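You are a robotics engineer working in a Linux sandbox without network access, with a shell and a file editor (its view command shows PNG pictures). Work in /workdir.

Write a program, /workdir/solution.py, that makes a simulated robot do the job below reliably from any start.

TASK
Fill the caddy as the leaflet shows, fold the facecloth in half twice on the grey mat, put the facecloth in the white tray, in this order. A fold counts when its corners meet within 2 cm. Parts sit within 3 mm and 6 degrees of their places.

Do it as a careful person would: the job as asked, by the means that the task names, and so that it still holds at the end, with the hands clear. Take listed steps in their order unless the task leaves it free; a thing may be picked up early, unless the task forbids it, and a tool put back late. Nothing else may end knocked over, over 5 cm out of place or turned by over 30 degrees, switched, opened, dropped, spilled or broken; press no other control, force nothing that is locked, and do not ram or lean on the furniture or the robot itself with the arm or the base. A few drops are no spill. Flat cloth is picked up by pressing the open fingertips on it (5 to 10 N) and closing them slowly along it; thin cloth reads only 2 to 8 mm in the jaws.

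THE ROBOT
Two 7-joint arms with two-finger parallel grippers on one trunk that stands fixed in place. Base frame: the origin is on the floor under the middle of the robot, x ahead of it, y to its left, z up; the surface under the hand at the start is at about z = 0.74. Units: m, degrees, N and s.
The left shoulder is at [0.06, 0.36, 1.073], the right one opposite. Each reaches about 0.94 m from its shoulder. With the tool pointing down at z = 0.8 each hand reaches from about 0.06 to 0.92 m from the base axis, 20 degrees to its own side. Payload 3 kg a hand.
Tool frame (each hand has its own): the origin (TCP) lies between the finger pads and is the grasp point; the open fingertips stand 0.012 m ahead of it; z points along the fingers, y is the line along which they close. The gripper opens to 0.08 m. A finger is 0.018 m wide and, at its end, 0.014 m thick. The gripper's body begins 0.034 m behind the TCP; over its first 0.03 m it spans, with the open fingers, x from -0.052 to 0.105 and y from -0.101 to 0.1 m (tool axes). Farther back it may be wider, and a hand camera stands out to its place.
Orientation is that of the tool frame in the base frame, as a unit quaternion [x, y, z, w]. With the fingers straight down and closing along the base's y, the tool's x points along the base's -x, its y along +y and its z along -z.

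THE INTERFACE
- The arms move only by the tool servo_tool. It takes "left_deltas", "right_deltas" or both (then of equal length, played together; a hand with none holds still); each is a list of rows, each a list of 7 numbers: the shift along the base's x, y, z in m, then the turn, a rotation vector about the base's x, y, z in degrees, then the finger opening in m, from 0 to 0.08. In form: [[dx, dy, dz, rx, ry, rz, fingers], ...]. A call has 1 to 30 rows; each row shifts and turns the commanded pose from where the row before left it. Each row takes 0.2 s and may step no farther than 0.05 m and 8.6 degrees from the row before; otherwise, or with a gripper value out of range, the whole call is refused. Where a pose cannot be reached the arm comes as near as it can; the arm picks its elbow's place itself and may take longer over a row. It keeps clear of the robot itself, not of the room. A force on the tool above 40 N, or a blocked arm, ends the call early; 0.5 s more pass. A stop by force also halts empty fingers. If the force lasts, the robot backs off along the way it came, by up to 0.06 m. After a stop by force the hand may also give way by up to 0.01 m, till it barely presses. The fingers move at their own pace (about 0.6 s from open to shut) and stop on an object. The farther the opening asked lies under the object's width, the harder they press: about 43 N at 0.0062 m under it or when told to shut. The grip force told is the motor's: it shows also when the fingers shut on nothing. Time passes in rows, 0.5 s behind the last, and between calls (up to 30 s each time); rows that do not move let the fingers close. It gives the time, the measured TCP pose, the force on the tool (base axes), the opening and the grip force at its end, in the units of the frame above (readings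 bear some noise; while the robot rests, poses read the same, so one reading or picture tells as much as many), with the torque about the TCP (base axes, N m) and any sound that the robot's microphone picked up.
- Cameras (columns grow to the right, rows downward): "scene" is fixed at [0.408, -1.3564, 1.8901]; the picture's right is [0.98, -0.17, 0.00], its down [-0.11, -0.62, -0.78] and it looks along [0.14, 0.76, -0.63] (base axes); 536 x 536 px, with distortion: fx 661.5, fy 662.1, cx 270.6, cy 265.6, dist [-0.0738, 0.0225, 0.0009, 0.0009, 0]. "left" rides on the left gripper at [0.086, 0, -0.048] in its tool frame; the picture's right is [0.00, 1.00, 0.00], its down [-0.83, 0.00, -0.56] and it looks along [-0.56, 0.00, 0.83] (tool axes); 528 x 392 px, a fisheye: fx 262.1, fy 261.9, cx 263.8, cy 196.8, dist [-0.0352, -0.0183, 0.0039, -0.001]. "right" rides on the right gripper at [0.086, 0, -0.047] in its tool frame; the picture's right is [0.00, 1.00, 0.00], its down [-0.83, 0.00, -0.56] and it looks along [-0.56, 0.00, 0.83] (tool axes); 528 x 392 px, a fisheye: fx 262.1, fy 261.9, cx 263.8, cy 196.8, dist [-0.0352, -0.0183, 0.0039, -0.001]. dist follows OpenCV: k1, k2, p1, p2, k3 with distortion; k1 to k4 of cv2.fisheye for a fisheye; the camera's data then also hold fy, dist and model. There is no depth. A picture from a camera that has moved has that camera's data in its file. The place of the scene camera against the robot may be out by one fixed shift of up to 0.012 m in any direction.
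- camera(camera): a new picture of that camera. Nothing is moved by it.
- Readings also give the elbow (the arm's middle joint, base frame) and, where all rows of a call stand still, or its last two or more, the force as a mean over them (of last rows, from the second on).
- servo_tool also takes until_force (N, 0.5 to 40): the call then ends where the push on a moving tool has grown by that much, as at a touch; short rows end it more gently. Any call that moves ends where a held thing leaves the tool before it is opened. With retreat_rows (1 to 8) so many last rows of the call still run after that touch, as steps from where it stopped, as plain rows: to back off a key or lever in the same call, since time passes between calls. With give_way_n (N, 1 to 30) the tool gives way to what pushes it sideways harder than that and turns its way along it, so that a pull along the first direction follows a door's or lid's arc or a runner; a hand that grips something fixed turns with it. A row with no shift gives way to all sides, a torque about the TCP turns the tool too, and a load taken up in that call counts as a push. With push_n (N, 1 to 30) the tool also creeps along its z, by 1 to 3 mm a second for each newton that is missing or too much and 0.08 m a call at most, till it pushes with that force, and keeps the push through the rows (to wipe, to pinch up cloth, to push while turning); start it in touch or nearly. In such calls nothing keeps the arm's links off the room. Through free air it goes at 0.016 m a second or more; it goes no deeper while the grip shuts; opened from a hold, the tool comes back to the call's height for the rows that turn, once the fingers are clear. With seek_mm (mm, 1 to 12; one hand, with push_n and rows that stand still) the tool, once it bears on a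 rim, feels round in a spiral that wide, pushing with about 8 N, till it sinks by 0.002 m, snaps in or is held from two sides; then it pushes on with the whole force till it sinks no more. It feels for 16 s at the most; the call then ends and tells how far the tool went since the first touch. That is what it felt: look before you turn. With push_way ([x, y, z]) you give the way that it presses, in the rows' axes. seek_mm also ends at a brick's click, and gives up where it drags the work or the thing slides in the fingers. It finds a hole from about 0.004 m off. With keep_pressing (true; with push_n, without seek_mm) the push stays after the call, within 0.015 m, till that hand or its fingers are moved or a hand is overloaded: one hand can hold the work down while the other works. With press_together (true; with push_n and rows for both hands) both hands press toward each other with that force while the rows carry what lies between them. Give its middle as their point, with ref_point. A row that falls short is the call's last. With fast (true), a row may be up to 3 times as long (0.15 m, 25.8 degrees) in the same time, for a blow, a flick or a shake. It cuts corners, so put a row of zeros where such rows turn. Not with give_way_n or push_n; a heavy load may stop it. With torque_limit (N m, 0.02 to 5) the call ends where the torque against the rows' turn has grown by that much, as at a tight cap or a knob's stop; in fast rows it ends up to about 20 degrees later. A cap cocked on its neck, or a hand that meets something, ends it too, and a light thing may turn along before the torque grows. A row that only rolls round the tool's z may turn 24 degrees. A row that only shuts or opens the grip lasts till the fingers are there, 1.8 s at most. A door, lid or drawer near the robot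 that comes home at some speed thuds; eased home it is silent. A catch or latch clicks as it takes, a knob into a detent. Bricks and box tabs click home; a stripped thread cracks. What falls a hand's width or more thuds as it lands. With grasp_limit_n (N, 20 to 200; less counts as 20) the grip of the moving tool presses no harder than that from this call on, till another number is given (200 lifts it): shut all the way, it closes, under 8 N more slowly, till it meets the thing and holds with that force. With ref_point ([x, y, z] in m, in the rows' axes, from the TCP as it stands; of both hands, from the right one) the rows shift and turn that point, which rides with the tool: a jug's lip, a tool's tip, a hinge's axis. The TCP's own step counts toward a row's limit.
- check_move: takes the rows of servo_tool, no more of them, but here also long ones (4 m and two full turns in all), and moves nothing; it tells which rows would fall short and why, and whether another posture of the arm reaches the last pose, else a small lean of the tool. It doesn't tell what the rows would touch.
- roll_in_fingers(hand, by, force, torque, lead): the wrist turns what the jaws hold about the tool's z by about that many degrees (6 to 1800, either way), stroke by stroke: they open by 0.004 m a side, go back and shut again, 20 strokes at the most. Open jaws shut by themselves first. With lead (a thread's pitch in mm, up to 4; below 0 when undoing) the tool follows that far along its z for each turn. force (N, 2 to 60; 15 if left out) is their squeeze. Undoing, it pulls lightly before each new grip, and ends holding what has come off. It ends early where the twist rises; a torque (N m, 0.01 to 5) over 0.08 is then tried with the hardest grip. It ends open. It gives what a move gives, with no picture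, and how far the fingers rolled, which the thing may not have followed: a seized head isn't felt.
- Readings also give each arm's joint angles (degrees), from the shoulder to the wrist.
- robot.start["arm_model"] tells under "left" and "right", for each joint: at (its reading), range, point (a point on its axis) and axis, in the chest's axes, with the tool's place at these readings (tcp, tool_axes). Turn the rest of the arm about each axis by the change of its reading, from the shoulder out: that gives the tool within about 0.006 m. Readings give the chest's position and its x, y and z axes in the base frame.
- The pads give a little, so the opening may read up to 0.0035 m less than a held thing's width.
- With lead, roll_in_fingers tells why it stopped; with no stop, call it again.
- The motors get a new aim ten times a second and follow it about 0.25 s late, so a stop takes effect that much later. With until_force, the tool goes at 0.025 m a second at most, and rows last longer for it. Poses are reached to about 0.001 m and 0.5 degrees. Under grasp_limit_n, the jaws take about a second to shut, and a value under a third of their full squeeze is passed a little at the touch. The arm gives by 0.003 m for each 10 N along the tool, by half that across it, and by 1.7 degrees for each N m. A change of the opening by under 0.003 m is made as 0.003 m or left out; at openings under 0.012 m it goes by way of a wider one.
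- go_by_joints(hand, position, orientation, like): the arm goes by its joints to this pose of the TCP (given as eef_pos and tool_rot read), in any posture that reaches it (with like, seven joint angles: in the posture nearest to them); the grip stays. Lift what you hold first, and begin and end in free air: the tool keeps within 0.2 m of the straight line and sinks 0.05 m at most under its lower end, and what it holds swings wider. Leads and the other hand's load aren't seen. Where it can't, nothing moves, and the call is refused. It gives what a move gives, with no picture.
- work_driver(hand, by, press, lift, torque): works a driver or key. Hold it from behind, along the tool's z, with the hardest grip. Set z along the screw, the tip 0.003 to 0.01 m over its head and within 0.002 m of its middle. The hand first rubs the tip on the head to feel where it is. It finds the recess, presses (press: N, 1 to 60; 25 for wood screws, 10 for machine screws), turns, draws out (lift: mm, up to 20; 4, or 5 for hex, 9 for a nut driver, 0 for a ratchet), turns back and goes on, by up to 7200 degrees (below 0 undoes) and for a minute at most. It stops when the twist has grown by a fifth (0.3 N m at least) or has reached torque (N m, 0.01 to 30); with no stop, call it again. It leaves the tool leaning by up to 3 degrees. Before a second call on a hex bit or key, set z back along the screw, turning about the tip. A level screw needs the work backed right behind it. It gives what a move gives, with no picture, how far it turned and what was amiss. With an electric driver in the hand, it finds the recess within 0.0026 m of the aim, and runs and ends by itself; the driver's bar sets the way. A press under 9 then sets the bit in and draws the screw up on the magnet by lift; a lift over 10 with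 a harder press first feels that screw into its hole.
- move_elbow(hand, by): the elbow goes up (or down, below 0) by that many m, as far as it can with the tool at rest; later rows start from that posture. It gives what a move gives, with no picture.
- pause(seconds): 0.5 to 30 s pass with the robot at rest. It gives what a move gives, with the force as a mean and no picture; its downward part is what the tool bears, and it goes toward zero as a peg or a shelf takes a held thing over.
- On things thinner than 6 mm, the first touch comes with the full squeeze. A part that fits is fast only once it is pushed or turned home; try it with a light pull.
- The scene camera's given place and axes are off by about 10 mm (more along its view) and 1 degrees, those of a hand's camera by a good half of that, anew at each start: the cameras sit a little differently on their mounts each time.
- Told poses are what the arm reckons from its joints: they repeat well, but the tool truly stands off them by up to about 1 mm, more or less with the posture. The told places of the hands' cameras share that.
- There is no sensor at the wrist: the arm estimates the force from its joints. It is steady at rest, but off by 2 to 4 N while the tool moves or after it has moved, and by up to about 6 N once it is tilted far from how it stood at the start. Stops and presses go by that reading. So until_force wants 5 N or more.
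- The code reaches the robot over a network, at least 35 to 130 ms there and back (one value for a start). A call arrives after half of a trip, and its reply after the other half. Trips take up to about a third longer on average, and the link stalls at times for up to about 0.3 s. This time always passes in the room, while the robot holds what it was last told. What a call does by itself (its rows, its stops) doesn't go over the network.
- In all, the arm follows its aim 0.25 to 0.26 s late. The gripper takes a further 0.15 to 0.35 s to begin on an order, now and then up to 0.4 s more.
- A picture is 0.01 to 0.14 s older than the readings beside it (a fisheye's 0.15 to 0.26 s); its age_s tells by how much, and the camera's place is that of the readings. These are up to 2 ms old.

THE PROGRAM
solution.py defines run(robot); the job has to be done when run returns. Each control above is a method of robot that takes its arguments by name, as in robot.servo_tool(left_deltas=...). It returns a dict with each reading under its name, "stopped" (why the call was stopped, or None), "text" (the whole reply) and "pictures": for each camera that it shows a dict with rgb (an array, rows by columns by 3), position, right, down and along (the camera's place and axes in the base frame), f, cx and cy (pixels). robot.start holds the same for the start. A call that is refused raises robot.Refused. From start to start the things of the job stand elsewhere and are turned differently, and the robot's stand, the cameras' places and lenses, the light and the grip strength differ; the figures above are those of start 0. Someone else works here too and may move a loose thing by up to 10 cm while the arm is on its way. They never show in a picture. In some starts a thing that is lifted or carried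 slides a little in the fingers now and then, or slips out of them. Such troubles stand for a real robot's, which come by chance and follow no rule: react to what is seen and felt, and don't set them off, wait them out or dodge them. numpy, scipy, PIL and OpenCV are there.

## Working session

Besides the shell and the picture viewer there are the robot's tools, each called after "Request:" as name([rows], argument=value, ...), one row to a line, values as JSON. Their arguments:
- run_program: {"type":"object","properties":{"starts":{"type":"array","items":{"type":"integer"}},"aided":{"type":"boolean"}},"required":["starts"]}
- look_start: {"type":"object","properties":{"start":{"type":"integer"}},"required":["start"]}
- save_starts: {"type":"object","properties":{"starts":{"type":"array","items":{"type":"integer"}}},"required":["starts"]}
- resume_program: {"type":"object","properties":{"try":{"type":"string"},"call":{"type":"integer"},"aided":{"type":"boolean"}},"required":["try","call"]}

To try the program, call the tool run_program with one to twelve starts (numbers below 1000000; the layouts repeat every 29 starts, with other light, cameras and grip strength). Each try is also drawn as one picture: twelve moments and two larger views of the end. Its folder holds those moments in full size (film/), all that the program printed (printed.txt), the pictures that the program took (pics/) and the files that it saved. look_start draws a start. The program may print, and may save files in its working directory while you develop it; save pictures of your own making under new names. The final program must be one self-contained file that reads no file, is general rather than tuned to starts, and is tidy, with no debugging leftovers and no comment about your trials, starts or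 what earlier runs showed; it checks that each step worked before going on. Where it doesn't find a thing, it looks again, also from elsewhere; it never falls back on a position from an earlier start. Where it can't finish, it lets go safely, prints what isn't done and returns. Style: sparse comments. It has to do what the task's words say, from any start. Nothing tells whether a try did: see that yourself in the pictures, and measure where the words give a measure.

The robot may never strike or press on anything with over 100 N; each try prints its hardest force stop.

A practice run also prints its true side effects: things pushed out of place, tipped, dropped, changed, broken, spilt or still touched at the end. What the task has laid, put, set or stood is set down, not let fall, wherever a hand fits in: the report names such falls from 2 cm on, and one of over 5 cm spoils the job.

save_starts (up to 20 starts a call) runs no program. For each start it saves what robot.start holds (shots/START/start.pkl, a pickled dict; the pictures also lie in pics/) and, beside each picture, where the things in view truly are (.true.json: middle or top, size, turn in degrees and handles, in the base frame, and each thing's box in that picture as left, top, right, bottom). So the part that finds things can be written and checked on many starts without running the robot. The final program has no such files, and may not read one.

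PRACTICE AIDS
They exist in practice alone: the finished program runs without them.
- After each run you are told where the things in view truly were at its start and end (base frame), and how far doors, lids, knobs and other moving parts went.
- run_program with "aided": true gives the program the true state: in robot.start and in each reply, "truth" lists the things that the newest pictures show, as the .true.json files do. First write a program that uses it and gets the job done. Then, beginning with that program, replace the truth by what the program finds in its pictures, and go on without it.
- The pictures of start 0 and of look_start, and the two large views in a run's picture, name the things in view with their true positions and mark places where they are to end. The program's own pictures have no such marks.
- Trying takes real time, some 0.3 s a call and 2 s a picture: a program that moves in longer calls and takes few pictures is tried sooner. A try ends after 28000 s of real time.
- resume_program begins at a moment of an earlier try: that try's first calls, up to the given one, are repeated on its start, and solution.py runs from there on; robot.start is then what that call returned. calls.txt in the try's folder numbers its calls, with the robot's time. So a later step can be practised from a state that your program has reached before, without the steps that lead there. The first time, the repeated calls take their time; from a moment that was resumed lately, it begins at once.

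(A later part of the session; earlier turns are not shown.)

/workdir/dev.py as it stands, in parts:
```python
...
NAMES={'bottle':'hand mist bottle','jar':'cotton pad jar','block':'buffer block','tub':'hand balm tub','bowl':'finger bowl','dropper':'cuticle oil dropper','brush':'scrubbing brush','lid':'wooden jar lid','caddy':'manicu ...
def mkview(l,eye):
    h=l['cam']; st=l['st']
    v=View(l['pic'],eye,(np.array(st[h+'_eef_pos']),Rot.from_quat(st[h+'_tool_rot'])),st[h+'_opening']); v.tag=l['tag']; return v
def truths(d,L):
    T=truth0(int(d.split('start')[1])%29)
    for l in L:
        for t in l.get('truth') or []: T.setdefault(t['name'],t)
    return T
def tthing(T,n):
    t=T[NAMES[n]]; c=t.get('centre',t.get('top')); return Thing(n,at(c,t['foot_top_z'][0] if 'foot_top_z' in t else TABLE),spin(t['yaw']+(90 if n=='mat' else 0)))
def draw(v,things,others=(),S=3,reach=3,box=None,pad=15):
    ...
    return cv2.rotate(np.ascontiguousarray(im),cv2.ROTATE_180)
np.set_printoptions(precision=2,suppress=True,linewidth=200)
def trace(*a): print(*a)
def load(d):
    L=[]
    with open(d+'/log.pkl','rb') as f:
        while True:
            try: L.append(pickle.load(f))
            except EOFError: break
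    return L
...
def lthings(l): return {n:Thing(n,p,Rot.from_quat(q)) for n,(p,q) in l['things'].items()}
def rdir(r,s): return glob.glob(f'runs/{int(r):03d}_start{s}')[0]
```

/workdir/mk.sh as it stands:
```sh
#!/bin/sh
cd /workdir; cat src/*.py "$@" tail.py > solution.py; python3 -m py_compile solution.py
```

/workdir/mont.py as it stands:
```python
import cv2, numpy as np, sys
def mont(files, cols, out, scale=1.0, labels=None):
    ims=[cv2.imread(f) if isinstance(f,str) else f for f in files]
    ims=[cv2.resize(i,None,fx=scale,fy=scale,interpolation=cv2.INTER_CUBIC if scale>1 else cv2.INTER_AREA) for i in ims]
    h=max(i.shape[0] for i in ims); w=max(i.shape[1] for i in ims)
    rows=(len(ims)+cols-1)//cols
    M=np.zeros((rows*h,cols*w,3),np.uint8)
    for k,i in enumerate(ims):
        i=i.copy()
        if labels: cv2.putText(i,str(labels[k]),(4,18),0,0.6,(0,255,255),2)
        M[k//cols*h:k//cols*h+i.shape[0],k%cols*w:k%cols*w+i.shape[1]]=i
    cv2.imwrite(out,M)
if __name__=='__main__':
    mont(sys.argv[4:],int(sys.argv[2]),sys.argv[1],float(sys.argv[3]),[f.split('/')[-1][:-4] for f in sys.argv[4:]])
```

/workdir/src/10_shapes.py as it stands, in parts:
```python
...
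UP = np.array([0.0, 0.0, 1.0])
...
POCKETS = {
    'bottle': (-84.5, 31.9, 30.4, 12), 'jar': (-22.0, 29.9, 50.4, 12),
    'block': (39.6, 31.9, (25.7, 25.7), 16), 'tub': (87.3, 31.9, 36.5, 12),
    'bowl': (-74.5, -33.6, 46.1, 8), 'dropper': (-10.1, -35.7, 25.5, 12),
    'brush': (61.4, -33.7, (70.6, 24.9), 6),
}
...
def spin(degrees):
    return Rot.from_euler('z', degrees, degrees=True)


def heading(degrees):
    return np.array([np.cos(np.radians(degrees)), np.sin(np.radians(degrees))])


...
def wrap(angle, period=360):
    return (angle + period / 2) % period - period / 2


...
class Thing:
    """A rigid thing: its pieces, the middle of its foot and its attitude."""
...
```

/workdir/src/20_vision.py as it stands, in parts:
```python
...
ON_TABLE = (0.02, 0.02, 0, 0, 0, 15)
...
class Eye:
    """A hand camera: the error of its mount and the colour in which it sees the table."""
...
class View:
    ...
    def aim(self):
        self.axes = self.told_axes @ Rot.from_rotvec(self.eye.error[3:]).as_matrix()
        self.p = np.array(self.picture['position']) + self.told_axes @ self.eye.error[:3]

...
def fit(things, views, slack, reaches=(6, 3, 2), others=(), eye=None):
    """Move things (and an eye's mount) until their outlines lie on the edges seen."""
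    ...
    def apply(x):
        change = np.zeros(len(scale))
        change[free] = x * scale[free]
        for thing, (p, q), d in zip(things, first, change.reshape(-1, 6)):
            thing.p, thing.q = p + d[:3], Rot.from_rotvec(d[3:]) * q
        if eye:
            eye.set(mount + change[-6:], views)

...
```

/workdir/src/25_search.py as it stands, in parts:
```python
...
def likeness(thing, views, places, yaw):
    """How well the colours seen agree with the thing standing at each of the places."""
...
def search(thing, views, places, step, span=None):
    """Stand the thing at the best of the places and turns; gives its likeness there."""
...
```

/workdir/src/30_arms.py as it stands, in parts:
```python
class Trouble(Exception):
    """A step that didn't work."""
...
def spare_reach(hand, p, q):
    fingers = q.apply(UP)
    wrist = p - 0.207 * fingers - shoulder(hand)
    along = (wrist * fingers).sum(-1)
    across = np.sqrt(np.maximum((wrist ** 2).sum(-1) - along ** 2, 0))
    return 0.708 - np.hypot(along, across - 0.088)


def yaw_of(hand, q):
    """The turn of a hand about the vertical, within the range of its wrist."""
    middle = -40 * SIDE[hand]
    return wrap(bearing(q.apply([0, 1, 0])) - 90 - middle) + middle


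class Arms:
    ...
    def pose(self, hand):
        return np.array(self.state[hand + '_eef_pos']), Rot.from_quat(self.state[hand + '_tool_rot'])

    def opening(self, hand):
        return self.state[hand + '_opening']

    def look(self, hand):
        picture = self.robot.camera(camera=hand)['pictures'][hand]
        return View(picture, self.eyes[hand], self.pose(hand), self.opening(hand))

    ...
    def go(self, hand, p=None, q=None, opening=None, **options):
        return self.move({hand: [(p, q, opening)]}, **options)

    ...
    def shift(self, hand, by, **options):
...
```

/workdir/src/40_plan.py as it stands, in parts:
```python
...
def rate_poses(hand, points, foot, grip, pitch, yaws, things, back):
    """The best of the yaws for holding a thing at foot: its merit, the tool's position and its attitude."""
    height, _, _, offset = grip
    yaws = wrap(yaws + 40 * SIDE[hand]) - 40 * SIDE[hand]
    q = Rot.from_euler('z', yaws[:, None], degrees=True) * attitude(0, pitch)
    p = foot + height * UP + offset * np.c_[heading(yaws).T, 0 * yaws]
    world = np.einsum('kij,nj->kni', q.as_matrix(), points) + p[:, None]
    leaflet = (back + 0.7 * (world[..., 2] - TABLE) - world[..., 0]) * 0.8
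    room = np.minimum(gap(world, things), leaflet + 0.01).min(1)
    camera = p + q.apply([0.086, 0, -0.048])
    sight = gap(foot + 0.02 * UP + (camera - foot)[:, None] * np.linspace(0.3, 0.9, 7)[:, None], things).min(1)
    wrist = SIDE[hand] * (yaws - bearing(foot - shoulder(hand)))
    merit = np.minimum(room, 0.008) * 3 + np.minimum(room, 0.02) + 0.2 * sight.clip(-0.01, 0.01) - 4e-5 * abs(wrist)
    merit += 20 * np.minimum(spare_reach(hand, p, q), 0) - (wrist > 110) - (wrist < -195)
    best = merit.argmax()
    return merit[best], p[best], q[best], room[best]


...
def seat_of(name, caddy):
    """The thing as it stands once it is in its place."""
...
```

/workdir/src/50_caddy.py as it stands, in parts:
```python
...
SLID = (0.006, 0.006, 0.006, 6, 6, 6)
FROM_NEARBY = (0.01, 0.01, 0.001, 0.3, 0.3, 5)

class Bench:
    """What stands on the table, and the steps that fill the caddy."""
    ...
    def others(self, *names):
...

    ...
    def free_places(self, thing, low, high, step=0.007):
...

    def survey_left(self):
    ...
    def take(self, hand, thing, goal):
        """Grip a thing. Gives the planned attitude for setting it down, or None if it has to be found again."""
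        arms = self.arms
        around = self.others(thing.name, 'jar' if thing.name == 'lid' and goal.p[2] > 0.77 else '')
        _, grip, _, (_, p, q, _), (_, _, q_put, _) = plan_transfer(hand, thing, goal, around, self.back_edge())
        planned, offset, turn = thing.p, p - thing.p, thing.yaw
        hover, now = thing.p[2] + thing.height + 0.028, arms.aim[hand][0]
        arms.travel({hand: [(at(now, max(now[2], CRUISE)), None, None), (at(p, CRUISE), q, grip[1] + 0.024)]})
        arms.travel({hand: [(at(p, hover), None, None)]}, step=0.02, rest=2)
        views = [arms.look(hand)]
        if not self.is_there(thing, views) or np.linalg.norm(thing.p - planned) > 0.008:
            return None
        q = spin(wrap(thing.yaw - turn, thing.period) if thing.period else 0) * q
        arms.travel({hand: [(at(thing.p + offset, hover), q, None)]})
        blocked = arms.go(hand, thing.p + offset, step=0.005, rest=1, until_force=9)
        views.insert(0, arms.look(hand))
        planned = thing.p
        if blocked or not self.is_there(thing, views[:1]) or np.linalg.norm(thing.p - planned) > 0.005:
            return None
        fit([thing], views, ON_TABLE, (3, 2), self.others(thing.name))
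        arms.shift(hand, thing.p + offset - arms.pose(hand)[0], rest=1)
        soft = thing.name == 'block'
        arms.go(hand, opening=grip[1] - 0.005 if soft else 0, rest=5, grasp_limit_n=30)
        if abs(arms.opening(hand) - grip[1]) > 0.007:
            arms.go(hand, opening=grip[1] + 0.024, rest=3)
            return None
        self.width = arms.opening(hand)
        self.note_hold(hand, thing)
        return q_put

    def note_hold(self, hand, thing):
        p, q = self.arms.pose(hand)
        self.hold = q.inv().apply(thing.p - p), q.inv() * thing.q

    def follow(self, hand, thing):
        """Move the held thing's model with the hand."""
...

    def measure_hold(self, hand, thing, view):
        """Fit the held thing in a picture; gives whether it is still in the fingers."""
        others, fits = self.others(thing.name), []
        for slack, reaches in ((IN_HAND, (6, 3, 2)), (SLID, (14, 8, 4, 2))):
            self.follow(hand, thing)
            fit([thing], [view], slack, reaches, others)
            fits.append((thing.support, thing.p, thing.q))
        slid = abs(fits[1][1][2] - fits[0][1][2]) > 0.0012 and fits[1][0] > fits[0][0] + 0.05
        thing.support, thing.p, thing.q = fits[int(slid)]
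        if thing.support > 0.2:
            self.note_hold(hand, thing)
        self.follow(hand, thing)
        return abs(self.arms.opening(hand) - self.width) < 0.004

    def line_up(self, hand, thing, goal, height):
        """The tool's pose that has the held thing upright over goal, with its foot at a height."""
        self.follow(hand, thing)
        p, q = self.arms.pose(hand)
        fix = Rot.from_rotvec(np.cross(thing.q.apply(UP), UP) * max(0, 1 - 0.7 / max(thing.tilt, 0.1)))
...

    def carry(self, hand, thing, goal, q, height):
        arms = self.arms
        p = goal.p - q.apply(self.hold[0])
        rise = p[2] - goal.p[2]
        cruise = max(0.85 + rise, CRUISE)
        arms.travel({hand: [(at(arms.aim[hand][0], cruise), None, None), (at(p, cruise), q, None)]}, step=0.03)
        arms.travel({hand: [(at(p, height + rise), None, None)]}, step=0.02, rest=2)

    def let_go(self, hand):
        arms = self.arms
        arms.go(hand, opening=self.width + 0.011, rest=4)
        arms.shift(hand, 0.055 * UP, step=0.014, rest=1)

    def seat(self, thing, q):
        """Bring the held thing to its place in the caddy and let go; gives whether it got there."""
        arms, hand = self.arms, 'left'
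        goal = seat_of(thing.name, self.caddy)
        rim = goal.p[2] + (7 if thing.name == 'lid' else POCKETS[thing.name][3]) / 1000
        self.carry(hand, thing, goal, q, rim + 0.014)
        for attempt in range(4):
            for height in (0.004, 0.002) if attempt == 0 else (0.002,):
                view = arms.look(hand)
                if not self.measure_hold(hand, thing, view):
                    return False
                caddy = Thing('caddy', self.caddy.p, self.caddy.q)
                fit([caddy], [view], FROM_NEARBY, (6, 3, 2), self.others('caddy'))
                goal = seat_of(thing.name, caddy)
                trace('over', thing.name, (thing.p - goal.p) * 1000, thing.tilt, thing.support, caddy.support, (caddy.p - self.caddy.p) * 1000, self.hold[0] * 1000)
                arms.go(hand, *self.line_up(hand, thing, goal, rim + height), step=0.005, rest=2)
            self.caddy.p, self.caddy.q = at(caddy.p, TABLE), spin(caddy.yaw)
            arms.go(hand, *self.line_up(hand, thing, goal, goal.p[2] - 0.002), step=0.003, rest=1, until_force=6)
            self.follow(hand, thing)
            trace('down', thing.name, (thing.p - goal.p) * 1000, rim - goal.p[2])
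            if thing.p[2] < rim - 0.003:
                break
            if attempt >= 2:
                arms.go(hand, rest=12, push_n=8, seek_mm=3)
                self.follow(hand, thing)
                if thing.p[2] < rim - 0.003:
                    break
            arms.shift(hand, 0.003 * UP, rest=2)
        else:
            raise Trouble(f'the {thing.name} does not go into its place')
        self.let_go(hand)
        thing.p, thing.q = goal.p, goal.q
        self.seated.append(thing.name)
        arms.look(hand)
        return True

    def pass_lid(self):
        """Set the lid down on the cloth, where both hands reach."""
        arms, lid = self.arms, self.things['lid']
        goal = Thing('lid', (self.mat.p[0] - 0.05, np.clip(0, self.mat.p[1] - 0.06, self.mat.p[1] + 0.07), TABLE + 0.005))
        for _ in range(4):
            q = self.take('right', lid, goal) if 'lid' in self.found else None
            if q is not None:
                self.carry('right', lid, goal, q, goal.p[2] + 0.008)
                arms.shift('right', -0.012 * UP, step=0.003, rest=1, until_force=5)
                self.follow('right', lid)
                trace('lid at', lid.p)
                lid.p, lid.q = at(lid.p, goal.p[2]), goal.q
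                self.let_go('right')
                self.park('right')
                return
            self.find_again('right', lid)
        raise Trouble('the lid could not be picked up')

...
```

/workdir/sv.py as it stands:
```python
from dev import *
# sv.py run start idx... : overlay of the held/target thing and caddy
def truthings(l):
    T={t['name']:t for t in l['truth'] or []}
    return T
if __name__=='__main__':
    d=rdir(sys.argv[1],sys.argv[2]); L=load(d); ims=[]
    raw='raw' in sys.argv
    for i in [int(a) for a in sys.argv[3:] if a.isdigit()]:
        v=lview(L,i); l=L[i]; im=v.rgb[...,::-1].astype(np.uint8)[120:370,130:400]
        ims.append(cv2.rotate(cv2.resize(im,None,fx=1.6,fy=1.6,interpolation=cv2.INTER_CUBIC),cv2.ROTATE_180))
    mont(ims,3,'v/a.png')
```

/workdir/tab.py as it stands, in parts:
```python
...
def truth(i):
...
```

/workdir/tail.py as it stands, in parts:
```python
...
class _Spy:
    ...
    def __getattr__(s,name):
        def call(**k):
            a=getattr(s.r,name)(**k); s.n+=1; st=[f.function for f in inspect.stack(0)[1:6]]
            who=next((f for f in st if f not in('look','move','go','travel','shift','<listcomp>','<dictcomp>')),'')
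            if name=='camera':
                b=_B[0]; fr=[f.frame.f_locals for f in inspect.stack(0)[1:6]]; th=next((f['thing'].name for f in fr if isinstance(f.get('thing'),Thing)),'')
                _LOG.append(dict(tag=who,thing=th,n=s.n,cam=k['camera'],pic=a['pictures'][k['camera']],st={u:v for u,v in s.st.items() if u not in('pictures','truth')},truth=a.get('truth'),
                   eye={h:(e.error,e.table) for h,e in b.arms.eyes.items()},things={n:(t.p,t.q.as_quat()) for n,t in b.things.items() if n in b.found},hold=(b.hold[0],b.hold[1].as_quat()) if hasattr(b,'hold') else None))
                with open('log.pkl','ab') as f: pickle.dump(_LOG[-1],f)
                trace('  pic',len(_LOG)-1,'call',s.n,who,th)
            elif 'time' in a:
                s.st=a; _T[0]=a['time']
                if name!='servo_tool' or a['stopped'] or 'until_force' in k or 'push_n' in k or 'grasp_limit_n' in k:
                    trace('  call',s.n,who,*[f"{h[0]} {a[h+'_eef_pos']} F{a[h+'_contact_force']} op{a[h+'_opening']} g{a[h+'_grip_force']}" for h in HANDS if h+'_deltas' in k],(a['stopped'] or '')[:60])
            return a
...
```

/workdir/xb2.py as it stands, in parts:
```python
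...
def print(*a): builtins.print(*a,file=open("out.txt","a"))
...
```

View /workdir/v/a.png

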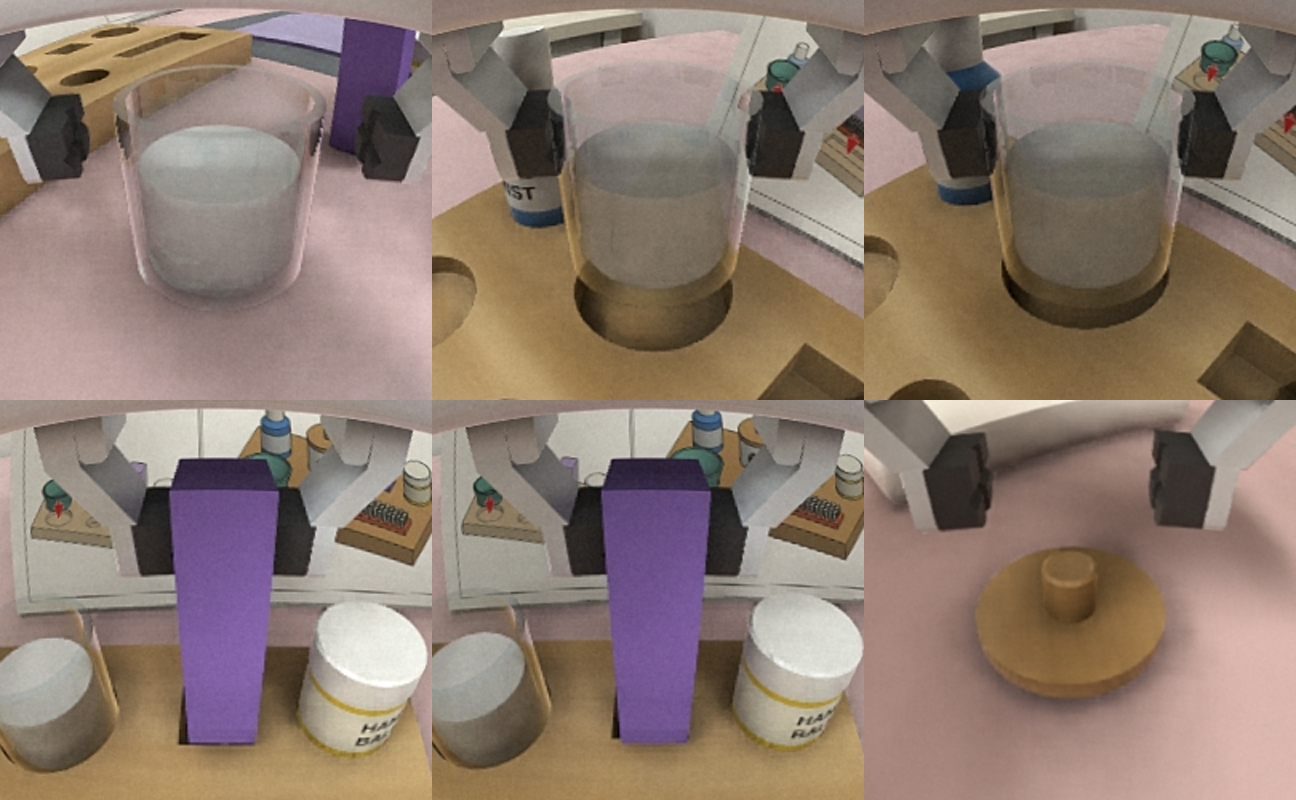

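```bash
cd /workdir && python3 sv.py 41 4 54 56 58 59 46 47; python3 - <<'EOF'
from dev import *
L=load('runs/041_start4')
for t in L[59]['truth']: print({k:v for k,v in t.items() if k not in('box',)})
EOF
```

```text
{'name': 'manicure caddy', 'centre': [0.837, 0.262, 0.752], 'size': [0.235, 0.135, 0.024], 'yaw': -82.0, 'tilt': 0, 'foot_top_z': [0.74, 0.764]}
{'name': 'hand mist bottle', 'centre': [0.858, 0.351, 0.794], 'size': [0.03, 0.03, 0.086], 'yaw': -160.0, 'tilt': 0, 'foot_top_z': [0.751, 0.837]}
{'name': 'cotton pad jar', 'centre': [0.864, 0.289, 0.777], 'size': [0.05, 0.05, 0.05], 'yaw': -26.0, 'tilt': 0, 'foot_top_z': [0.752, 0.802]}
{'name': 'buffer block', 'centre': [0.918, 0.233, 0.774], 'size': [0.025, 0.025, 0.085], 'yaw': -82.0, 'tilt': 123, 'foot_top_z': [0.74, 0.807]}
{'name': 'hand balm tub', 'centre': [0.881, 0.18, 0.778], 'size': [0.037, 0.037, 0.052], 'yaw': -146.0, 'tilt': 0, 'foot_top_z': [0.752, 0.804]}
{'name': 'finger bowl', 'centre': [0.794, 0.33, 0.778], 'size': [0.056, 0.055, 0.035], 'yaw': -102.0, 'tilt': 18, 'foot_top_z': [0.749, 0.806]}
{'name': 'cuticle oil dropper', 'centre': [0.8, 0.267, 0.787], 'size': [0.025, 0.025, 0.071], 'yaw': -70.0, 'tilt': 0, 'foot_top_z': [0.752, 0.823]}
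{'name': 'scrubbing brush', 'centre': [0.811, 0.195, 0.772], 'size': [0.07, 0.024, 0.024], 'yaw': 98.0, 'tilt': 13, 'foot_top_z': [0.758, 0.786]}
{'name': 'wooden jar lid', 'centre': [0.864, 0.289, 0.808], 'size': [0.052, 0.052, 0.027], 'yaw': -148.0, 'tilt': 0, 'foot_top_z': [0.795, 0.822]}
{'name': 'facecloth', 'centre': [0.73, -0.085, 0.743], 'corners': [[0.856, 0.075, 0.744], [0.572, 0.06, 0.743], [0.594, -0.24, 0.743], [0.878, -0.225, 0.743]], 'top_z': 0.745, 'own_corners': [[0.572, 0.06, 0.743], [0.594, -0.24, 0.743], [0.878, -0.225, 0.743], [0.856, 0.075, 0.744]], 'lies_open': 1.0}
{'name': 'grey mat', 'top': [0.745, -0.06, 0.74], 'size': [0.36, 0.34], 'yaw': -90.0}
{'name': 'tray', 'top': [0.892, -0.377, 0.744], 'size': [0.194, 0.194], 'yaw': -60.0}
{'name': 'manicure leaflet', 'centre': [1.071, 0.166, 0.873], 'size': [0.42, 0.193, 0.265], 'yaw': -80.0, 'tilt': 0, 'foot_top_z': [0.74, 1.005]}
```

View /workdir/v/a.png

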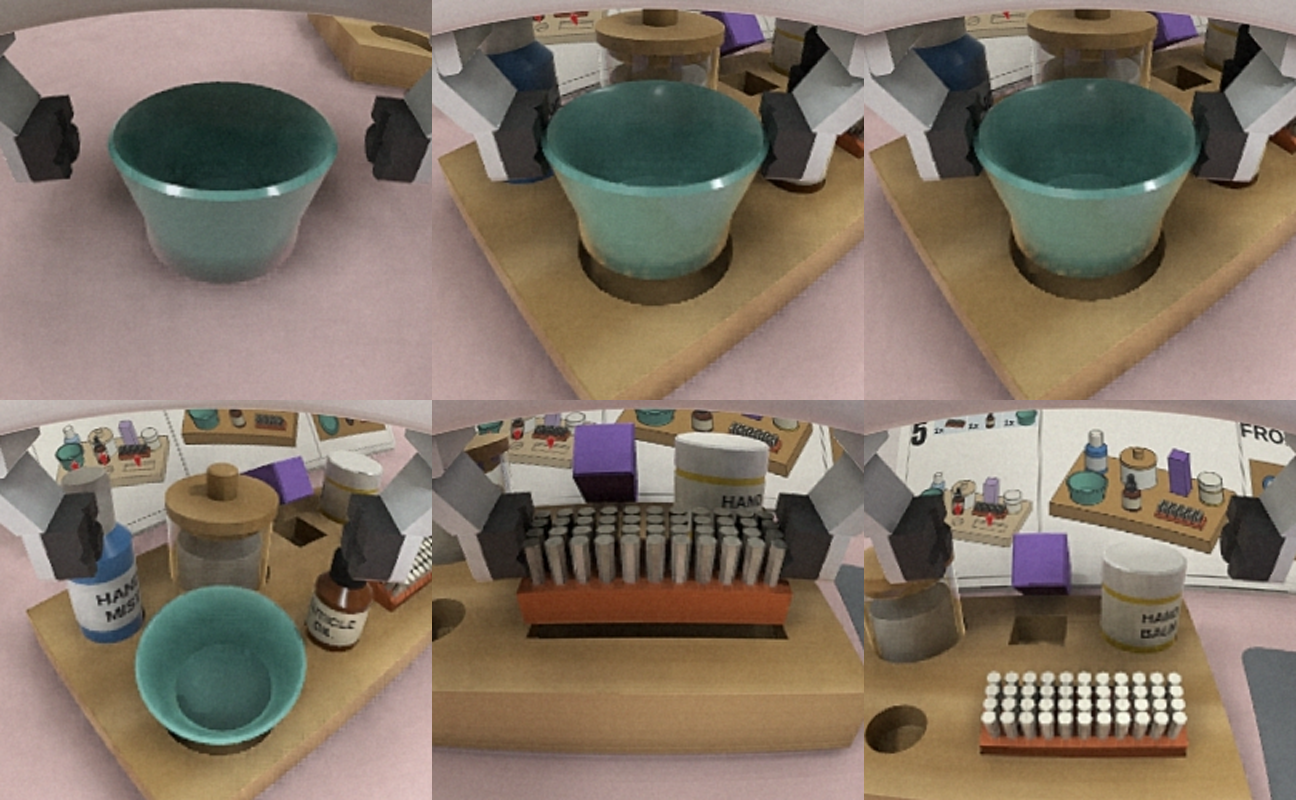

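```bash
cd /workdir && cat > tv.py <<'EOF'
from dev import *
for s in sys.argv[2:]:
    L=load(rdir(sys.argv[1],s))
    for i,l in enumerate(L):
        if l['tag'] not in('seat','take'): continue
        n=l['thing']; T={t['name']:t for t in l['truth']}; t=T.get(NAMES[n]); h=l['cam']
        if not t: print(i,n,'no truth'); continue
        p=np.array(l['st'][h+'_eef_pos']); q=Rot.from_quat(l['st'][h+'_tool_rot']); f=q.apply(UP)
        th=lthings(l)[n]; est=th.p+th.q.apply(UP)*th.height/2
        if l['tag']=='seat' and l['hold']:
            hp,hq=l['hold']; est=p+q.apply(hp)+(q*Rot.from_quat(hq)).apply(UP)*th.height/2
        print(i,l['tag'],n,'true-tcp(tool)',q.inv().apply(np.array(t['centre'])-p)*1000,'est-true',(est-t['centre'])*1000,'tilt',t['tilt'],'foot',t['foot_top_z'][0],'lean %.1f'%np.degrees(np.arccos(-f[2])),'yaw %.0f'%yaw_of(h,q),'spare %.3f'%spare_reach(h,p,q))
EOF
python3 tv.py 41 4 0
```

```text
11 take bottle true-tcp(tool) [ 7.07  1.73 70.74] est-true [ 0.8  -0.95  0.  ] tilt 0 foot 0.74 lean 5.0 yaw 7 spare 0.118
12 take bottle true-tcp(tool) [ 3.94  1.34 32.67] est-true [ 0.94 -0.69  0.  ] tilt 0 foot 0.74 lean 5.0 yaw 7 spare 0.115
13 seat bottle true-tcp(tool) [ 3.6   0.27 32.81] est-true [0.49 0.46 0.  ] tilt 0 foot 0.778 lean 5.0 yaw 0 spare 0.015
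14 seat bottle true-tcp(tool) [ 3.89  0.68 32.78] est-true [ 1.09 -0.32 -0.  ] tilt 0 foot 0.768 lean 5.0 yaw 0 spare 0.014
15 seat bottle true-tcp(tool) [ 8.62  0.79 86.28] est-true [ 0.75 -0.46 53.7 ] tilt 0 foot 0.751 lean 5.0 yaw 0 spare 0.015
16 take jar true-tcp(tool) [ 8.53 -0.13 52.82] est-true [0.26 0.65 0.  ] tilt 0 foot 0.74 lean 10.1 yaw -53 spare 0.190
17 take jar true-tcp(tool) [ 1.66  0.53 17.98] est-true [-1.07  1.09  0.  ] tilt 0 foot 0.74 lean 10.1 yaw -53 spare 0.186
18 seat jar true-tcp(tool) [ 1.41  0.12 16.2 ] est-true [-1.11 -1.41 -0.5 ] tilt 0 foot 0.779 lean 10.1 yaw 52 spare 0.004
19 seat jar true-tcp(tool) [ 1.46  0.05 16.8 ] est-true [-1.21 -1.41  0.1 ] tilt 0 foot 0.768 lean 10.1 yaw 52 spare 0.004
20 seat jar true-tcp(tool) [ 1.85  0.1  16.63] est-true [-0.91 -1.11  0.  ] tilt 0 foot 0.766 lean 10.1 yaw 52 spare 0.003
21 seat jar true-tcp(tool) [11.31 -0.06 71.11] est-true [-1.21 -0.89 55.3 ] tilt 0 foot 0.752 lean 9.9 yaw 52 spare 0.006
22 take tub true-tcp(tool) [18.91 -0.25 50.91] est-true [0.06 0.85 0.  ] tilt 0 foot 0.74 lean 19.9 yaw 53 spare 0.167
23 take tub true-tcp(tool) [ 6.89  0.24 16.75] est-true [0.97 0.64 0.  ] tilt 0 foot 0.74 lean 19.9 yaw 53 spare 0.161
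24 seat tub true-tcp(tool) [ 8.09 -0.47 16.85] est-true [ 1.65 -0.18  0.1 ] tilt 0 foot 0.778 lean 20.0 yaw -15 spare 0.016
25 seat tub true-tcp(tool) [ 8.04 -0.21 16.23] est-true [ 2.17 -0.46 -0.5 ] tilt 0 foot 0.769 lean 20.0 yaw -15 spare 0.013
26 seat tub true-tcp(tool) [26.34 -0.37 68.1 ] est-true [ 1.54 -0.08 54.5 ] tilt 0 foot 0.752 lean 20.1 yaw -15 spare 0.018
27 take block true-tcp(tool) [12.14 -0.41 70.56] est-true [0.02 0.43 0.5 ] tilt 0 foot 0.74 lean 9.8 yaw 1 spare 0.196
28 take block true-tcp(tool) [ 5.71  0.39 29.16] est-true [ 0.91 -0.31  0.5 ] tilt 0 foot 0.74 lean 9.8 yaw 1 spare 0.191
29 seat block true-tcp(tool) [ 6.33 -0.46 29.14] est-true [1.24 0.7  0.5 ] tilt 0 foot 0.778 lean 10.0 yaw 7 spare 0.003
30 seat block true-tcp(tool) [ 6.08 -0.   29.1 ] est-true [-1.22  1.48  0.36] tilt 3 foot 0.767 lean 6.6 yaw 9 spare -0.011
31 seat block true-tcp(tool) [ 6.12 -0.22 28.6 ] est-true [-1.77  1.91 -0.13] tilt 4 foot 0.764 lean 6.4 yaw 8 spare -0.011
32 seat block true-tcp(tool) [ 5.98  0.47 28.73] est-true [-1.47  1.14 -0.01] tilt 5 foot 0.765 lean 6.3 yaw 8 spare -0.011
33 seat block true-tcp(tool) [-27.06  -0.66 113.11] est-true [-43.27  -5.03  79.85] tilt 124 foot 0.74 lean 6.8 yaw 9 spare -0.010
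34 take lid true-tcp(tool) [ 0.46  0.64 42.3 ] est-true [ 0.02 -0.44  0.5 ] tilt 0 foot 0.74 lean 0.2 yaw -7 spare 0.174
35 take lid true-tcp(tool) [-0.91  0.56 15.3 ] est-true [-0.9  -0.48  0.5 ] tilt 0 foot 0.74 lean 0.2 yaw -8 spare 0.171
36 take lid true-tcp(tool) [ 4.02  0.32 41.01] est-true [-0.28 -0.65 -0.5 ] tilt 0 foot 0.745 lean 4.9 yaw -30 spare 0.079
37 take lid true-tcp(tool) [ 2.01 -0.08 15.48] est-true [-0.11 -0.47 -0.5 ] tilt 0 foot 0.745 lean 4.9 yaw -30 spare 0.075
38 seat lid true-tcp(tool) [ 1.21 -0.02 15.15] est-true [-0.09 -0.64 -0.  ] tilt 1 foot 0.816 lean 4.9 yaw -37 spare 0.002
39 seat lid true-tcp(tool) [ 1.28 -0.3  14.75] est-true [-1.6  -0.07 -0.4 ] tilt 1 foot 0.806 lean 5.0 yaw -38 spare -0.001
40 seat lid true-tcp(tool) [ 6.15 -0.21 70.24] est-true [ 1.27 -1.46 53.99] tilt 0 foot 0.795 lean 4.4 yaw -38 spare 0.003
41 take brush true-tcp(tool) [ -8.25 -59.46  40.86] est-true [-13.53  58.41   0.  ] tilt 0 foot 0.74 lean 5.1 yaw 5 spare 0.251
43 take brush true-tcp(tool) [ 0.91  0.59 39.66] est-true [ 1.01 -0.67  0.  ] tilt 0 foot 0.74 lean 4.8 yaw 2 spare 0.221
44 take brush true-tcp(tool) [-1.32  0.59 14.46] est-true [ 0.87 -0.31  0.  ] tilt 0 foot 0.74 lean 4.8 yaw 2 spare 0.216
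45 seat brush true-tcp(tool) [-2.29  0.3  14.95] est-true [ 0.11 -1.01  0.4 ] tilt 0 foot 0.778 lean 5.0 yaw 7 spare 0.042
46 seat brush true-tcp(tool) [-1.61  0.44 14.17] est-true [ 1.24 -0.73 -0.31] tilt 9 foot 0.766 lean 13.6 yaw 7 spare 0.068
47 seat brush true-tcp(tool) [14.65  1.17 67.5 ] est-true [ 3.61 -0.56 49.08] tilt 16 foot 0.758 lean 16.3 yaw 8 spare 0.081
48 take dropper true-tcp(tool) [ 0.85 -0.3  62.8 ] est-true [0.34 0.31 0.  ] tilt 0 foot 0.74 lean 0.2 yaw 0 spare 0.260
49 take dropper true-tcp(tool) [ 1.18  0.   20.  ] est-true [ 0.92 -0.21  0.  ] tilt 0 foot 0.74 lean 0.2 yaw 0 spare 0.255
50 seat dropper true-tcp(tool) [ 1.11  0.29 19.9 ] est-true [ 0.78 -0.42 -0.5 ] tilt 0 foot 0.778 lean 0.2 yaw 8 spare 0.047
51 seat dropper true-tcp(tool) [ 1.03 -0.48 19.79] est-true [ 6.83  1.41 -4.75] tilt 5 foot 0.771 lean 5.8 yaw 7 spare 0.074
52 seat dropper true-tcp(tool) [ 2.42 -0.11 88.36] est-true [ 1.08 -0.06 63.61] tilt 0 foot 0.752 lean 6.2 yaw 7 spare 0.077
53 take bowl true-tcp(tool) [ 5.15 -0.77 45.62] est-true [1.43 0.96 0.5 ] tilt 0 foot 0.74 lean 5.1 yaw 8 spare 0.231
54 take bowl true-tcp(tool) [ 0.94 -0.41 19.19] est-true [-0.27  0.45  0.5 ] tilt 0 foot 0.74 lean 5.1 yaw 8 spare 0.228
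55 seat bowl true-tcp(tool) [-0.29 -0.12 19.41] est-true [-1.89  0.91  0.5 ] tilt 1 foot 0.778 lean 5.2 yaw -30 spare 0.075
56 seat bowl true-tcp(tool) [-0.22  0.15 18.6 ] est-true [-2.18  1.   -0.3 ] tilt 1 foot 0.768 lean 5.2 yaw -30 spare 0.074
57 seat bowl true-tcp(tool) [-0.11 -0.02 19.36] est-true [-2.4   2.42  0.52] tilt 0 foot 0.767 lean 4.3 yaw -30 spare 0.070
58 seat bowl true-tcp(tool) [-0.73 -0.25 19.11] est-true [-1.98  1.68  0.22] tilt 1 foot 0.766 lean 4.3 yaw -30 spare 0.071
59 seat bowl true-tcp(tool) [-1.36  0.17 67.01] est-true [-5.4   4.37 48.03] tilt 18 foot 0.749 lean 3.6 yaw -31 spare 0.073
11 take bottle true-tcp(tool) [-0.67 -0.36 70.1 ] est-true [-0.01  0.07  0.  ] tilt 0 foot 0.74 lean 0.2 yaw 15 spare 0.107
12 take bottle true-tcp(tool) [-0.6  -0.21 31.8 ] est-true [0.15 0.24 0.  ] tilt 0 foot 0.74 lean 0.2 yaw 15 spare 0.105
13 seat bottle true-tcp(tool) [ 0.02  0.66 32.4 ] est-true [-0.28 -0.47 -0.3 ] tilt 0 foot 0.779 lean 0.2 yaw -8 spare 0.099
14 seat bottle true-tcp(tool) [ 0.2   0.54 32.6 ] est-true [-0.99 -0.27 -0.1 ] tilt 0 foot 0.768 lean 0.2 yaw -8 spare 0.098
15 seat bottle true-tcp(tool) [ 0.67  0.38 88.4 ] est-true [ 0.94 -0.36 54.03] tilt 0 foot 0.751 lean 0.2 yaw -8 spare 0.099
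16 take jar true-tcp(tool) [-5.57 -0.21 53.72] est-true [-0.55  0.72  0.  ] tilt 0 foot 0.74 lean 5.0 yaw -15 spare 0.228
17 take jar true-tcp(tool) [-3.19  0.46 17.79] est-true [-1.7   0.44  0.  ] tilt 0 foot 0.74 lean 5.0 yaw -15 spare 0.224
18 seat jar true-tcp(tool) [-3.66 -0.23 17.14] est-true [-1.71 -0.39 -0.2 ] tilt 0 foot 0.778 lean 5.2 yaw 37 spare 0.081
19 seat jar true-tcp(tool) [-3.85 -0.28 16.41] est-true [ 1.39  0.85 -3.9 ] tilt 1 foot 0.771 lean 5.5 yaw 37 spare 0.082
20 seat jar true-tcp(tool) [-16.68   0.3   77.1 ] est-true [-3.59 -3.08 57.78] tilt 18 foot 0.749 lean 5.9 yaw 37 spare 0.084
21 take tub true-tcp(tool) [-1.37 -1.28 54.3 ] est-true [0.18 1.38 0.  ] tilt 0 foot 0.74 lean 0.1 yaw -22 spare 0.212
22 take tub true-tcp(tool) [-0.81 -0.14 18.  ] est-true [0.31 0.1  0.  ] tilt 0 foot 0.74 lean 0.1 yaw -22 spare 0.207
23 seat tub true-tcp(tool) [-0.38  0.42 18.1 ] est-true [-0.31 -0.5  -0.1 ] tilt 0 foot 0.778 lean 0.3 yaw 7 spare 0.082
24 seat tub true-tcp(tool) [ 0.02  0.47 18.1 ] est-true [ 0.35 -0.72 -0.1 ] tilt 0 foot 0.768 lean 0.3 yaw 7 spare 0.081
25 seat tub true-tcp(tool) [ 0.81  0.74 72.7 ] est-true [ 0.95 -0.48 54.5 ] tilt 0 foot 0.752 lean 0.3 yaw 7 spare 0.082
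26 take block true-tcp(tool) [ 5.3  -0.31 70.81] est-true [-0.37  0.64  0.5 ] tilt 0 foot 0.74 lean 4.9 yaw -1 spare 0.013
27 take block true-tcp(tool) [ 3.07  0.59 29.55] est-true [ 0.45 -0.36  0.5 ] tilt 0 foot 0.74 lean 4.9 yaw -1 spare 0.010
29 take block true-tcp(tool) [ 5.65  0.75 69.17] est-true [-0.03 -0.32  0.5 ] tilt 0 foot 0.74 lean 4.8 yaw -2 spare 0.013
30 take block true-tcp(tool) [ 3.43 -0.45 29.31] est-true [ 0.7  -0.41  0.5 ] tilt 0 foot 0.74 lean 5.2 yaw -2 spare 0.011
32 take block true-tcp(tool) [ 6.84  0.28 70.57] est-true [ 0.5  -0.24  0.5 ] tilt 0 foot 0.74 lean 5.1 yaw -2 spare 0.013
33 take block true-tcp(tool) [ 2.45  0.28 28.8 ] est-true [ 0.37 -0.39  0.5 ] tilt 0 foot 0.74 lean 5.0 yaw -2 spare 0.011
35 take block true-tcp(tool) [ 5.44  0.38 70.6 ] est-true [-0.61  0.08  0.5 ] tilt 0 foot 0.74 lean 5.0 yaw -2 spare 0.014
36 take block true-tcp(tool) [ 2.14 -0.67 29.12] est-true [-0.65 -0.02  0.5 ] tilt 0 foot 0.74 lean 5.0 yaw -2 spare 0.011
38 take block true-tcp(tool) [ 5.64  0.08 70.68] est-true [ 0.05 -0.37  0.5 ] tilt 0 foot 0.74 lean 5.0 yaw -2 spare 0.014
39 take block true-tcp(tool) [ 2.71  0.56 29.27] est-true [ 0.55 -0.15  0.5 ] tilt 0 foot 0.74 lean 5.0 yaw -2 spare 0.010
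40 seat block true-tcp(tool) [ 3.6   0.43 29.3 ] est-true [-0.8  -0.36 -0.7 ] tilt 0 foot 0.778 lean 5.0 yaw -97 spare 0.087
41 seat block true-tcp(tool) [ 3.79 -0.06 29.99] est-true [ -1.01 -17.28  -0.01] tilt 0 foot 0.768 lean 5.0 yaw -97 spare 0.084
42 seat block true-tcp(tool) [ 3.95  0.33 30.17] est-true [ -1.45 -17.25   0.19] tilt 1 foot 0.767 lean 5.0 yaw -97 spare 0.083
43 seat block true-tcp(tool) [ 4.1   0.3  29.55] est-true [ -1.59 -17.13  -0.41] tilt 1 foot 0.766 lean 5.0 yaw -97 spare 0.083
44 seat block true-tcp(tool) [10.79  1.37 75.63] est-true [ -1.93 -19.44  46.11] tilt 0 foot 0.764 lean 5.1 yaw -95 spare 0.085
45 take lid true-tcp(tool) [ 1.02  0.49 41.49] est-true [0.59 0.08 0.5 ] tilt 0 foot 0.74 lean 0.3 yaw 8 spare 0.318
46 take lid true-tcp(tool) [ 1.21  0.52 15.69] est-true [0.62 0.07 0.5 ] tilt 0 foot 0.74 lean 0.3 yaw 8 spare 0.312
47 take lid true-tcp(tool) [-0.27 -1.21 40.6 ] est-true [-0.6   0.82 -0.5 ] tilt 0 foot 0.745 lean 0.1 yaw -30 spare 0.103
48 take lid true-tcp(tool) [ 1.37 -0.09 14.7 ] est-true [ 0.34 -0.64 -0.5 ] tilt 0 foot 0.745 lean 0.1 yaw -30 spare 0.098
49 seat lid true-tcp(tool) [ 0.29  0.37 15.2 ] est-true [ 0.63 -0.31 -0.3 ] tilt 0 foot 0.816 lean 0.3 yaw 52 spare 0.096
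50 seat lid true-tcp(tool) [ 1.07  0.34 15.33] est-true [ 0.56 -0.47 -0.38] tilt 17 foot 0.798 lean 11.2 yaw 53 spare 0.093
51 seat lid true-tcp(tool) [ 0.59  0.17 14.14] est-true [ 0.13 -0.97 -1.48] tilt 14 foot 0.796 lean 11.2 yaw 53 spare 0.093
52 seat lid true-tcp(tool) [ 0.16 -0.64 14.37] est-true [-0.77 -0.77 -1.28] tilt 12 foot 0.796 lean 11.2 yaw 53 spare 0.093
53 seat lid true-tcp(tool) [-6.91  5.85 73.55] est-true [ 0.43  1.33 58.62] tilt 0 foot 0.795 lean 11.2 yaw 53 spare 0.093
54 take brush true-tcp(tool) [-20.89  -1.02  39.89] est-true [-0.23  0.8   0.  ] tilt 0 foot 0.74 lean 0.2 yaw -6 spare 0.132
55 take brush true-tcp(tool) [-20.02  -0.14  14.1 ] est-true [0.37 0.16 0.  ] tilt 0 foot 0.74 lean 0.2 yaw -6 spare 0.128
56 seat brush true-tcp(tool) [-20.69  -0.61  14.07] est-true [ 0.61 -0.62 -0.47] tilt 0 foot 0.779 lean 0.4 yaw -97 spare 0.015
57 seat brush true-tcp(tool) [-20.92   0.27  14.05] est-true [-0.19 -0.03 -0.49] tilt 0 foot 0.772 lean 0.4 yaw -97 spare 0.015
58 seat brush true-tcp(tool) [-20.9   -0.28  13.9 ] est-true [ 0.34 -0.13 -0.63] tilt 1 foot 0.772 lean 1.2 yaw -97 spare 0.017
59 seat brush true-tcp(tool) [-20.37   0.32  14.31] est-true [-0.4  -0.1  -0.22] tilt 1 foot 0.773 lean 1.0 yaw -96 spare 0.017
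60 seat brush true-tcp(tool) [-20.53  -0.03  14.3 ] est-true [-0.69 -0.34 -0.24] tilt 2 foot 0.775 lean 2.4 yaw -99 spare 0.019
```

```bash
cd /workdir && python3 - <<'EOF'
import re
s=open('src/50_caddy.py').read()
a=s.index("        soft = thing.name == 'block'"); b=s.index("    def note_hold")
s=s[:a]+'''        arms.go(hand, opening=0, rest=4, grasp_limit_n=20 if thing.name == 'block' else 40)
        arms.go(hand, rest=3)
        if not -0.011 < arms.opening(hand) - grip[1] < 0.004 or arms.opening(hand) < 0.008:
            arms.go(hand, opening=grip[1] + 0.024, rest=3)
            return None
        self.width, self.grip = arms.opening(hand), grip
        trace('before', thing.name, arms.pose(hand)[1].inv().apply(thing.p - arms.pose(hand)[0]) * 1000, thing.support)
        fit([thing], [arms.look(hand)], ON_TABLE, (4, 2, 2), self.others(thing.name))
        self.note_hold(hand, thing)
        trace('held', thing.name, self.hold[0] * 1000, thing.support)
        return q_put

'''+s[b:]
a=s.index("    def measure_hold"); b=s.index("    def carry")
s=s[:a]+'''    def measure_hold(self, hand, thing, view):
        """Fit the held thing in a picture; gives whether it is still in the fingers."""
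        self.follow(hand, thing)
        return abs(self.arms.opening(hand) - self.width) < 0.004

    def line_up(self, hand, thing, goal, foot):
        """Move the held thing's foot to a point, turned as the goal is."""
        arms = self.arms
        for _ in range(3):
            self.follow(hand, thing)
            turn = wrap(goal.yaw - thing.yaw, thing.period) if thing.period else 0
            if np.linalg.norm((foot - thing.p) * [1, 1, 0.3]) < 0.00025 and abs(turn) < 0.3:
                break
            p, (p_aim, q_aim) = arms.pose(hand)[0], arms.aim[hand]
            arms.go(hand, foot + spin(turn).apply(p - thing.p) + p_aim - p, spin(turn) * q_aim, step=0.005, rest=1)
        self.follow(hand, thing)

'''+s[b:]
a=s.index("    def let_go"); b=s.index("    def pass_lid")
s=s[:a]+'''    def let_go(self, hand):
        arms = self.arms
        arms.go(hand, opening=self.grip[1] + 0.009, rest=4)
        arms.shift(hand, 0.055 * UP, step=0.014, rest=1)

    def seat(self, thing, q):
        """Bring the held thing to its place in the caddy and let go; gives whether it got there."""
        arms, hand = self.arms, 'left'
        goal = seat_of(thing.name, self.caddy)
        depth = (7 if thing.name == 'lid' else POCKETS[thing.name][3]) / 1000
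        self.carry(hand, thing, goal, q, goal.p[2] + depth + 0.016)
        for attempt, offset in enumerate(PROBES):
            if attempt % 7 == 0:
                view = arms.look(hand)
                if not self.measure_hold(hand, thing, view):
                    return False
                before = self.caddy.p
                fit([self.caddy], [view], FROM_NEARBY, (6, 3, 2), self.others('caddy'))
                goal = seat_of(thing.name, self.caddy)
                trace('over', thing.name, (thing.p - goal.p) * 1000, self.caddy.support, (self.caddy.p - before) * 1000)
            self.line_up(hand, thing, goal, goal.p + (*offset, depth + 0.0025))
            start = (thing.p - goal.p) * 1000
            if attempt == 0:
                arms.look(hand)
            arms.shift(hand, -(depth + 0.004) * UP, step=0.0015, rest=1, until_force=7)
            self.follow(hand, thing)
            trace('down', thing.name, attempt, start, (thing.p - goal.p) * 1000, arms.state['left_contact_force'], arms.state['left_ft_torque'])
            if thing.p[2] < goal.p[2] + 0.4 * depth:
                break
            arms.shift(hand, (goal.p[2] + depth + 0.0025 - thing.p[2]) * UP)
        else:
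            raise Trouble(f'the {thing.name} does not go into its place')
        self.let_go(hand)
        thing.p, thing.q = goal.p, goal.q
        self.seated.append(thing.name)
        arms.look(hand)
        return True

'''+s[b:]
s=s.replace("FROM_NEARBY = (0.01, 0.01, 0.001, 0.3, 0.3, 5)","FROM_NEARBY = (0.01, 0.01, 0, 0, 0, 5)\nPROBES = [radius * heading(150 * k) for radius, count in ((0, 1), (0.0009, 6), (0.0017, 12), (0.0026, 12))\n          for k in range(0, 12, 12 // count)]")
open('src/50_caddy.py','w').write(s)
s=open('src/40_plan.py').read()
s=s.replace("merit += 20 * np.minimum(spare_reach(hand, p, q), 0) -","spare = spare_reach(hand, p, q)\n    merit += 20 * np.minimum(spare - 0.002, 0) + np.minimum(spare - 0.01, 0) -")
open('src/40_plan.py','w').write(s)
s=open('tail.py').read()
s=s.replace("or 'until_force' in k or 'push_n' in k or 'grasp_limit_n' in k:","and 'until_force' not in k or 'push_n' in k:")
s=s.replace("np.set_printoptions(precision=2","np.set_printoptions(precision=1")
open('tail.py','w').write(s)
EOF
./mk.sh; cat > t7.py <<'EOF'
from dev import *
for s in (31,45):
    d=rdir(40,s); L=pickle.load(open(d+'/log.pkl','rb')); T=truths(d,L)
    eye=Eye(); VV=[mkview(l,eye) for l in L if l['cam']=='left']; VV=[VV[i] for i in (5,0,1,2,3,4)]
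    b=Bench(None); it=iter(VV); b.view_from=lambda *a:next(it); b.arms=type('A',(),{'eyes':{'left':eye}}); b.survey_left()
    j=tthing(T,'jar'); print(j.p,b.found, likeness(j,VV[:3],j.p[None],0))
    t=Thing('jar'); pl=b.free_places(t,(0.5,-0.05),(0.92,0.74)); print(search(t,VV[:3],pl,0.007),t.p)
    fit([j],VV[:3],ON_TABLE,(8,4,2),b.others('jar')); print(j.support,j.p)
    if s==31: ims=[]
    ims+=[draw(v,[j],b.others('jar'),S=5) for v in VV[:3]]
mont(ims,3,'v/a.png')
EOF
python3 t7.py
```

```text
[0.59 0.36 0.74] {'caddy', 'bottle', 'bowl', 'brush', 'dropper', 'tub', 'block'} [0.61]
0.7491731144663617 [0.92 0.41 0.74]
0.6293706293706294 [0.59 0.36 0.74]
[0.81 0.49 0.74] {'caddy', 'bottle', 'bowl', 'brush', 'dropper', 'tub', 'block'} [0.59]
0.7479388013123408 [0.92 0.15 0.74]
0.7946428571428571 [0.81 0.49 0.74]
```

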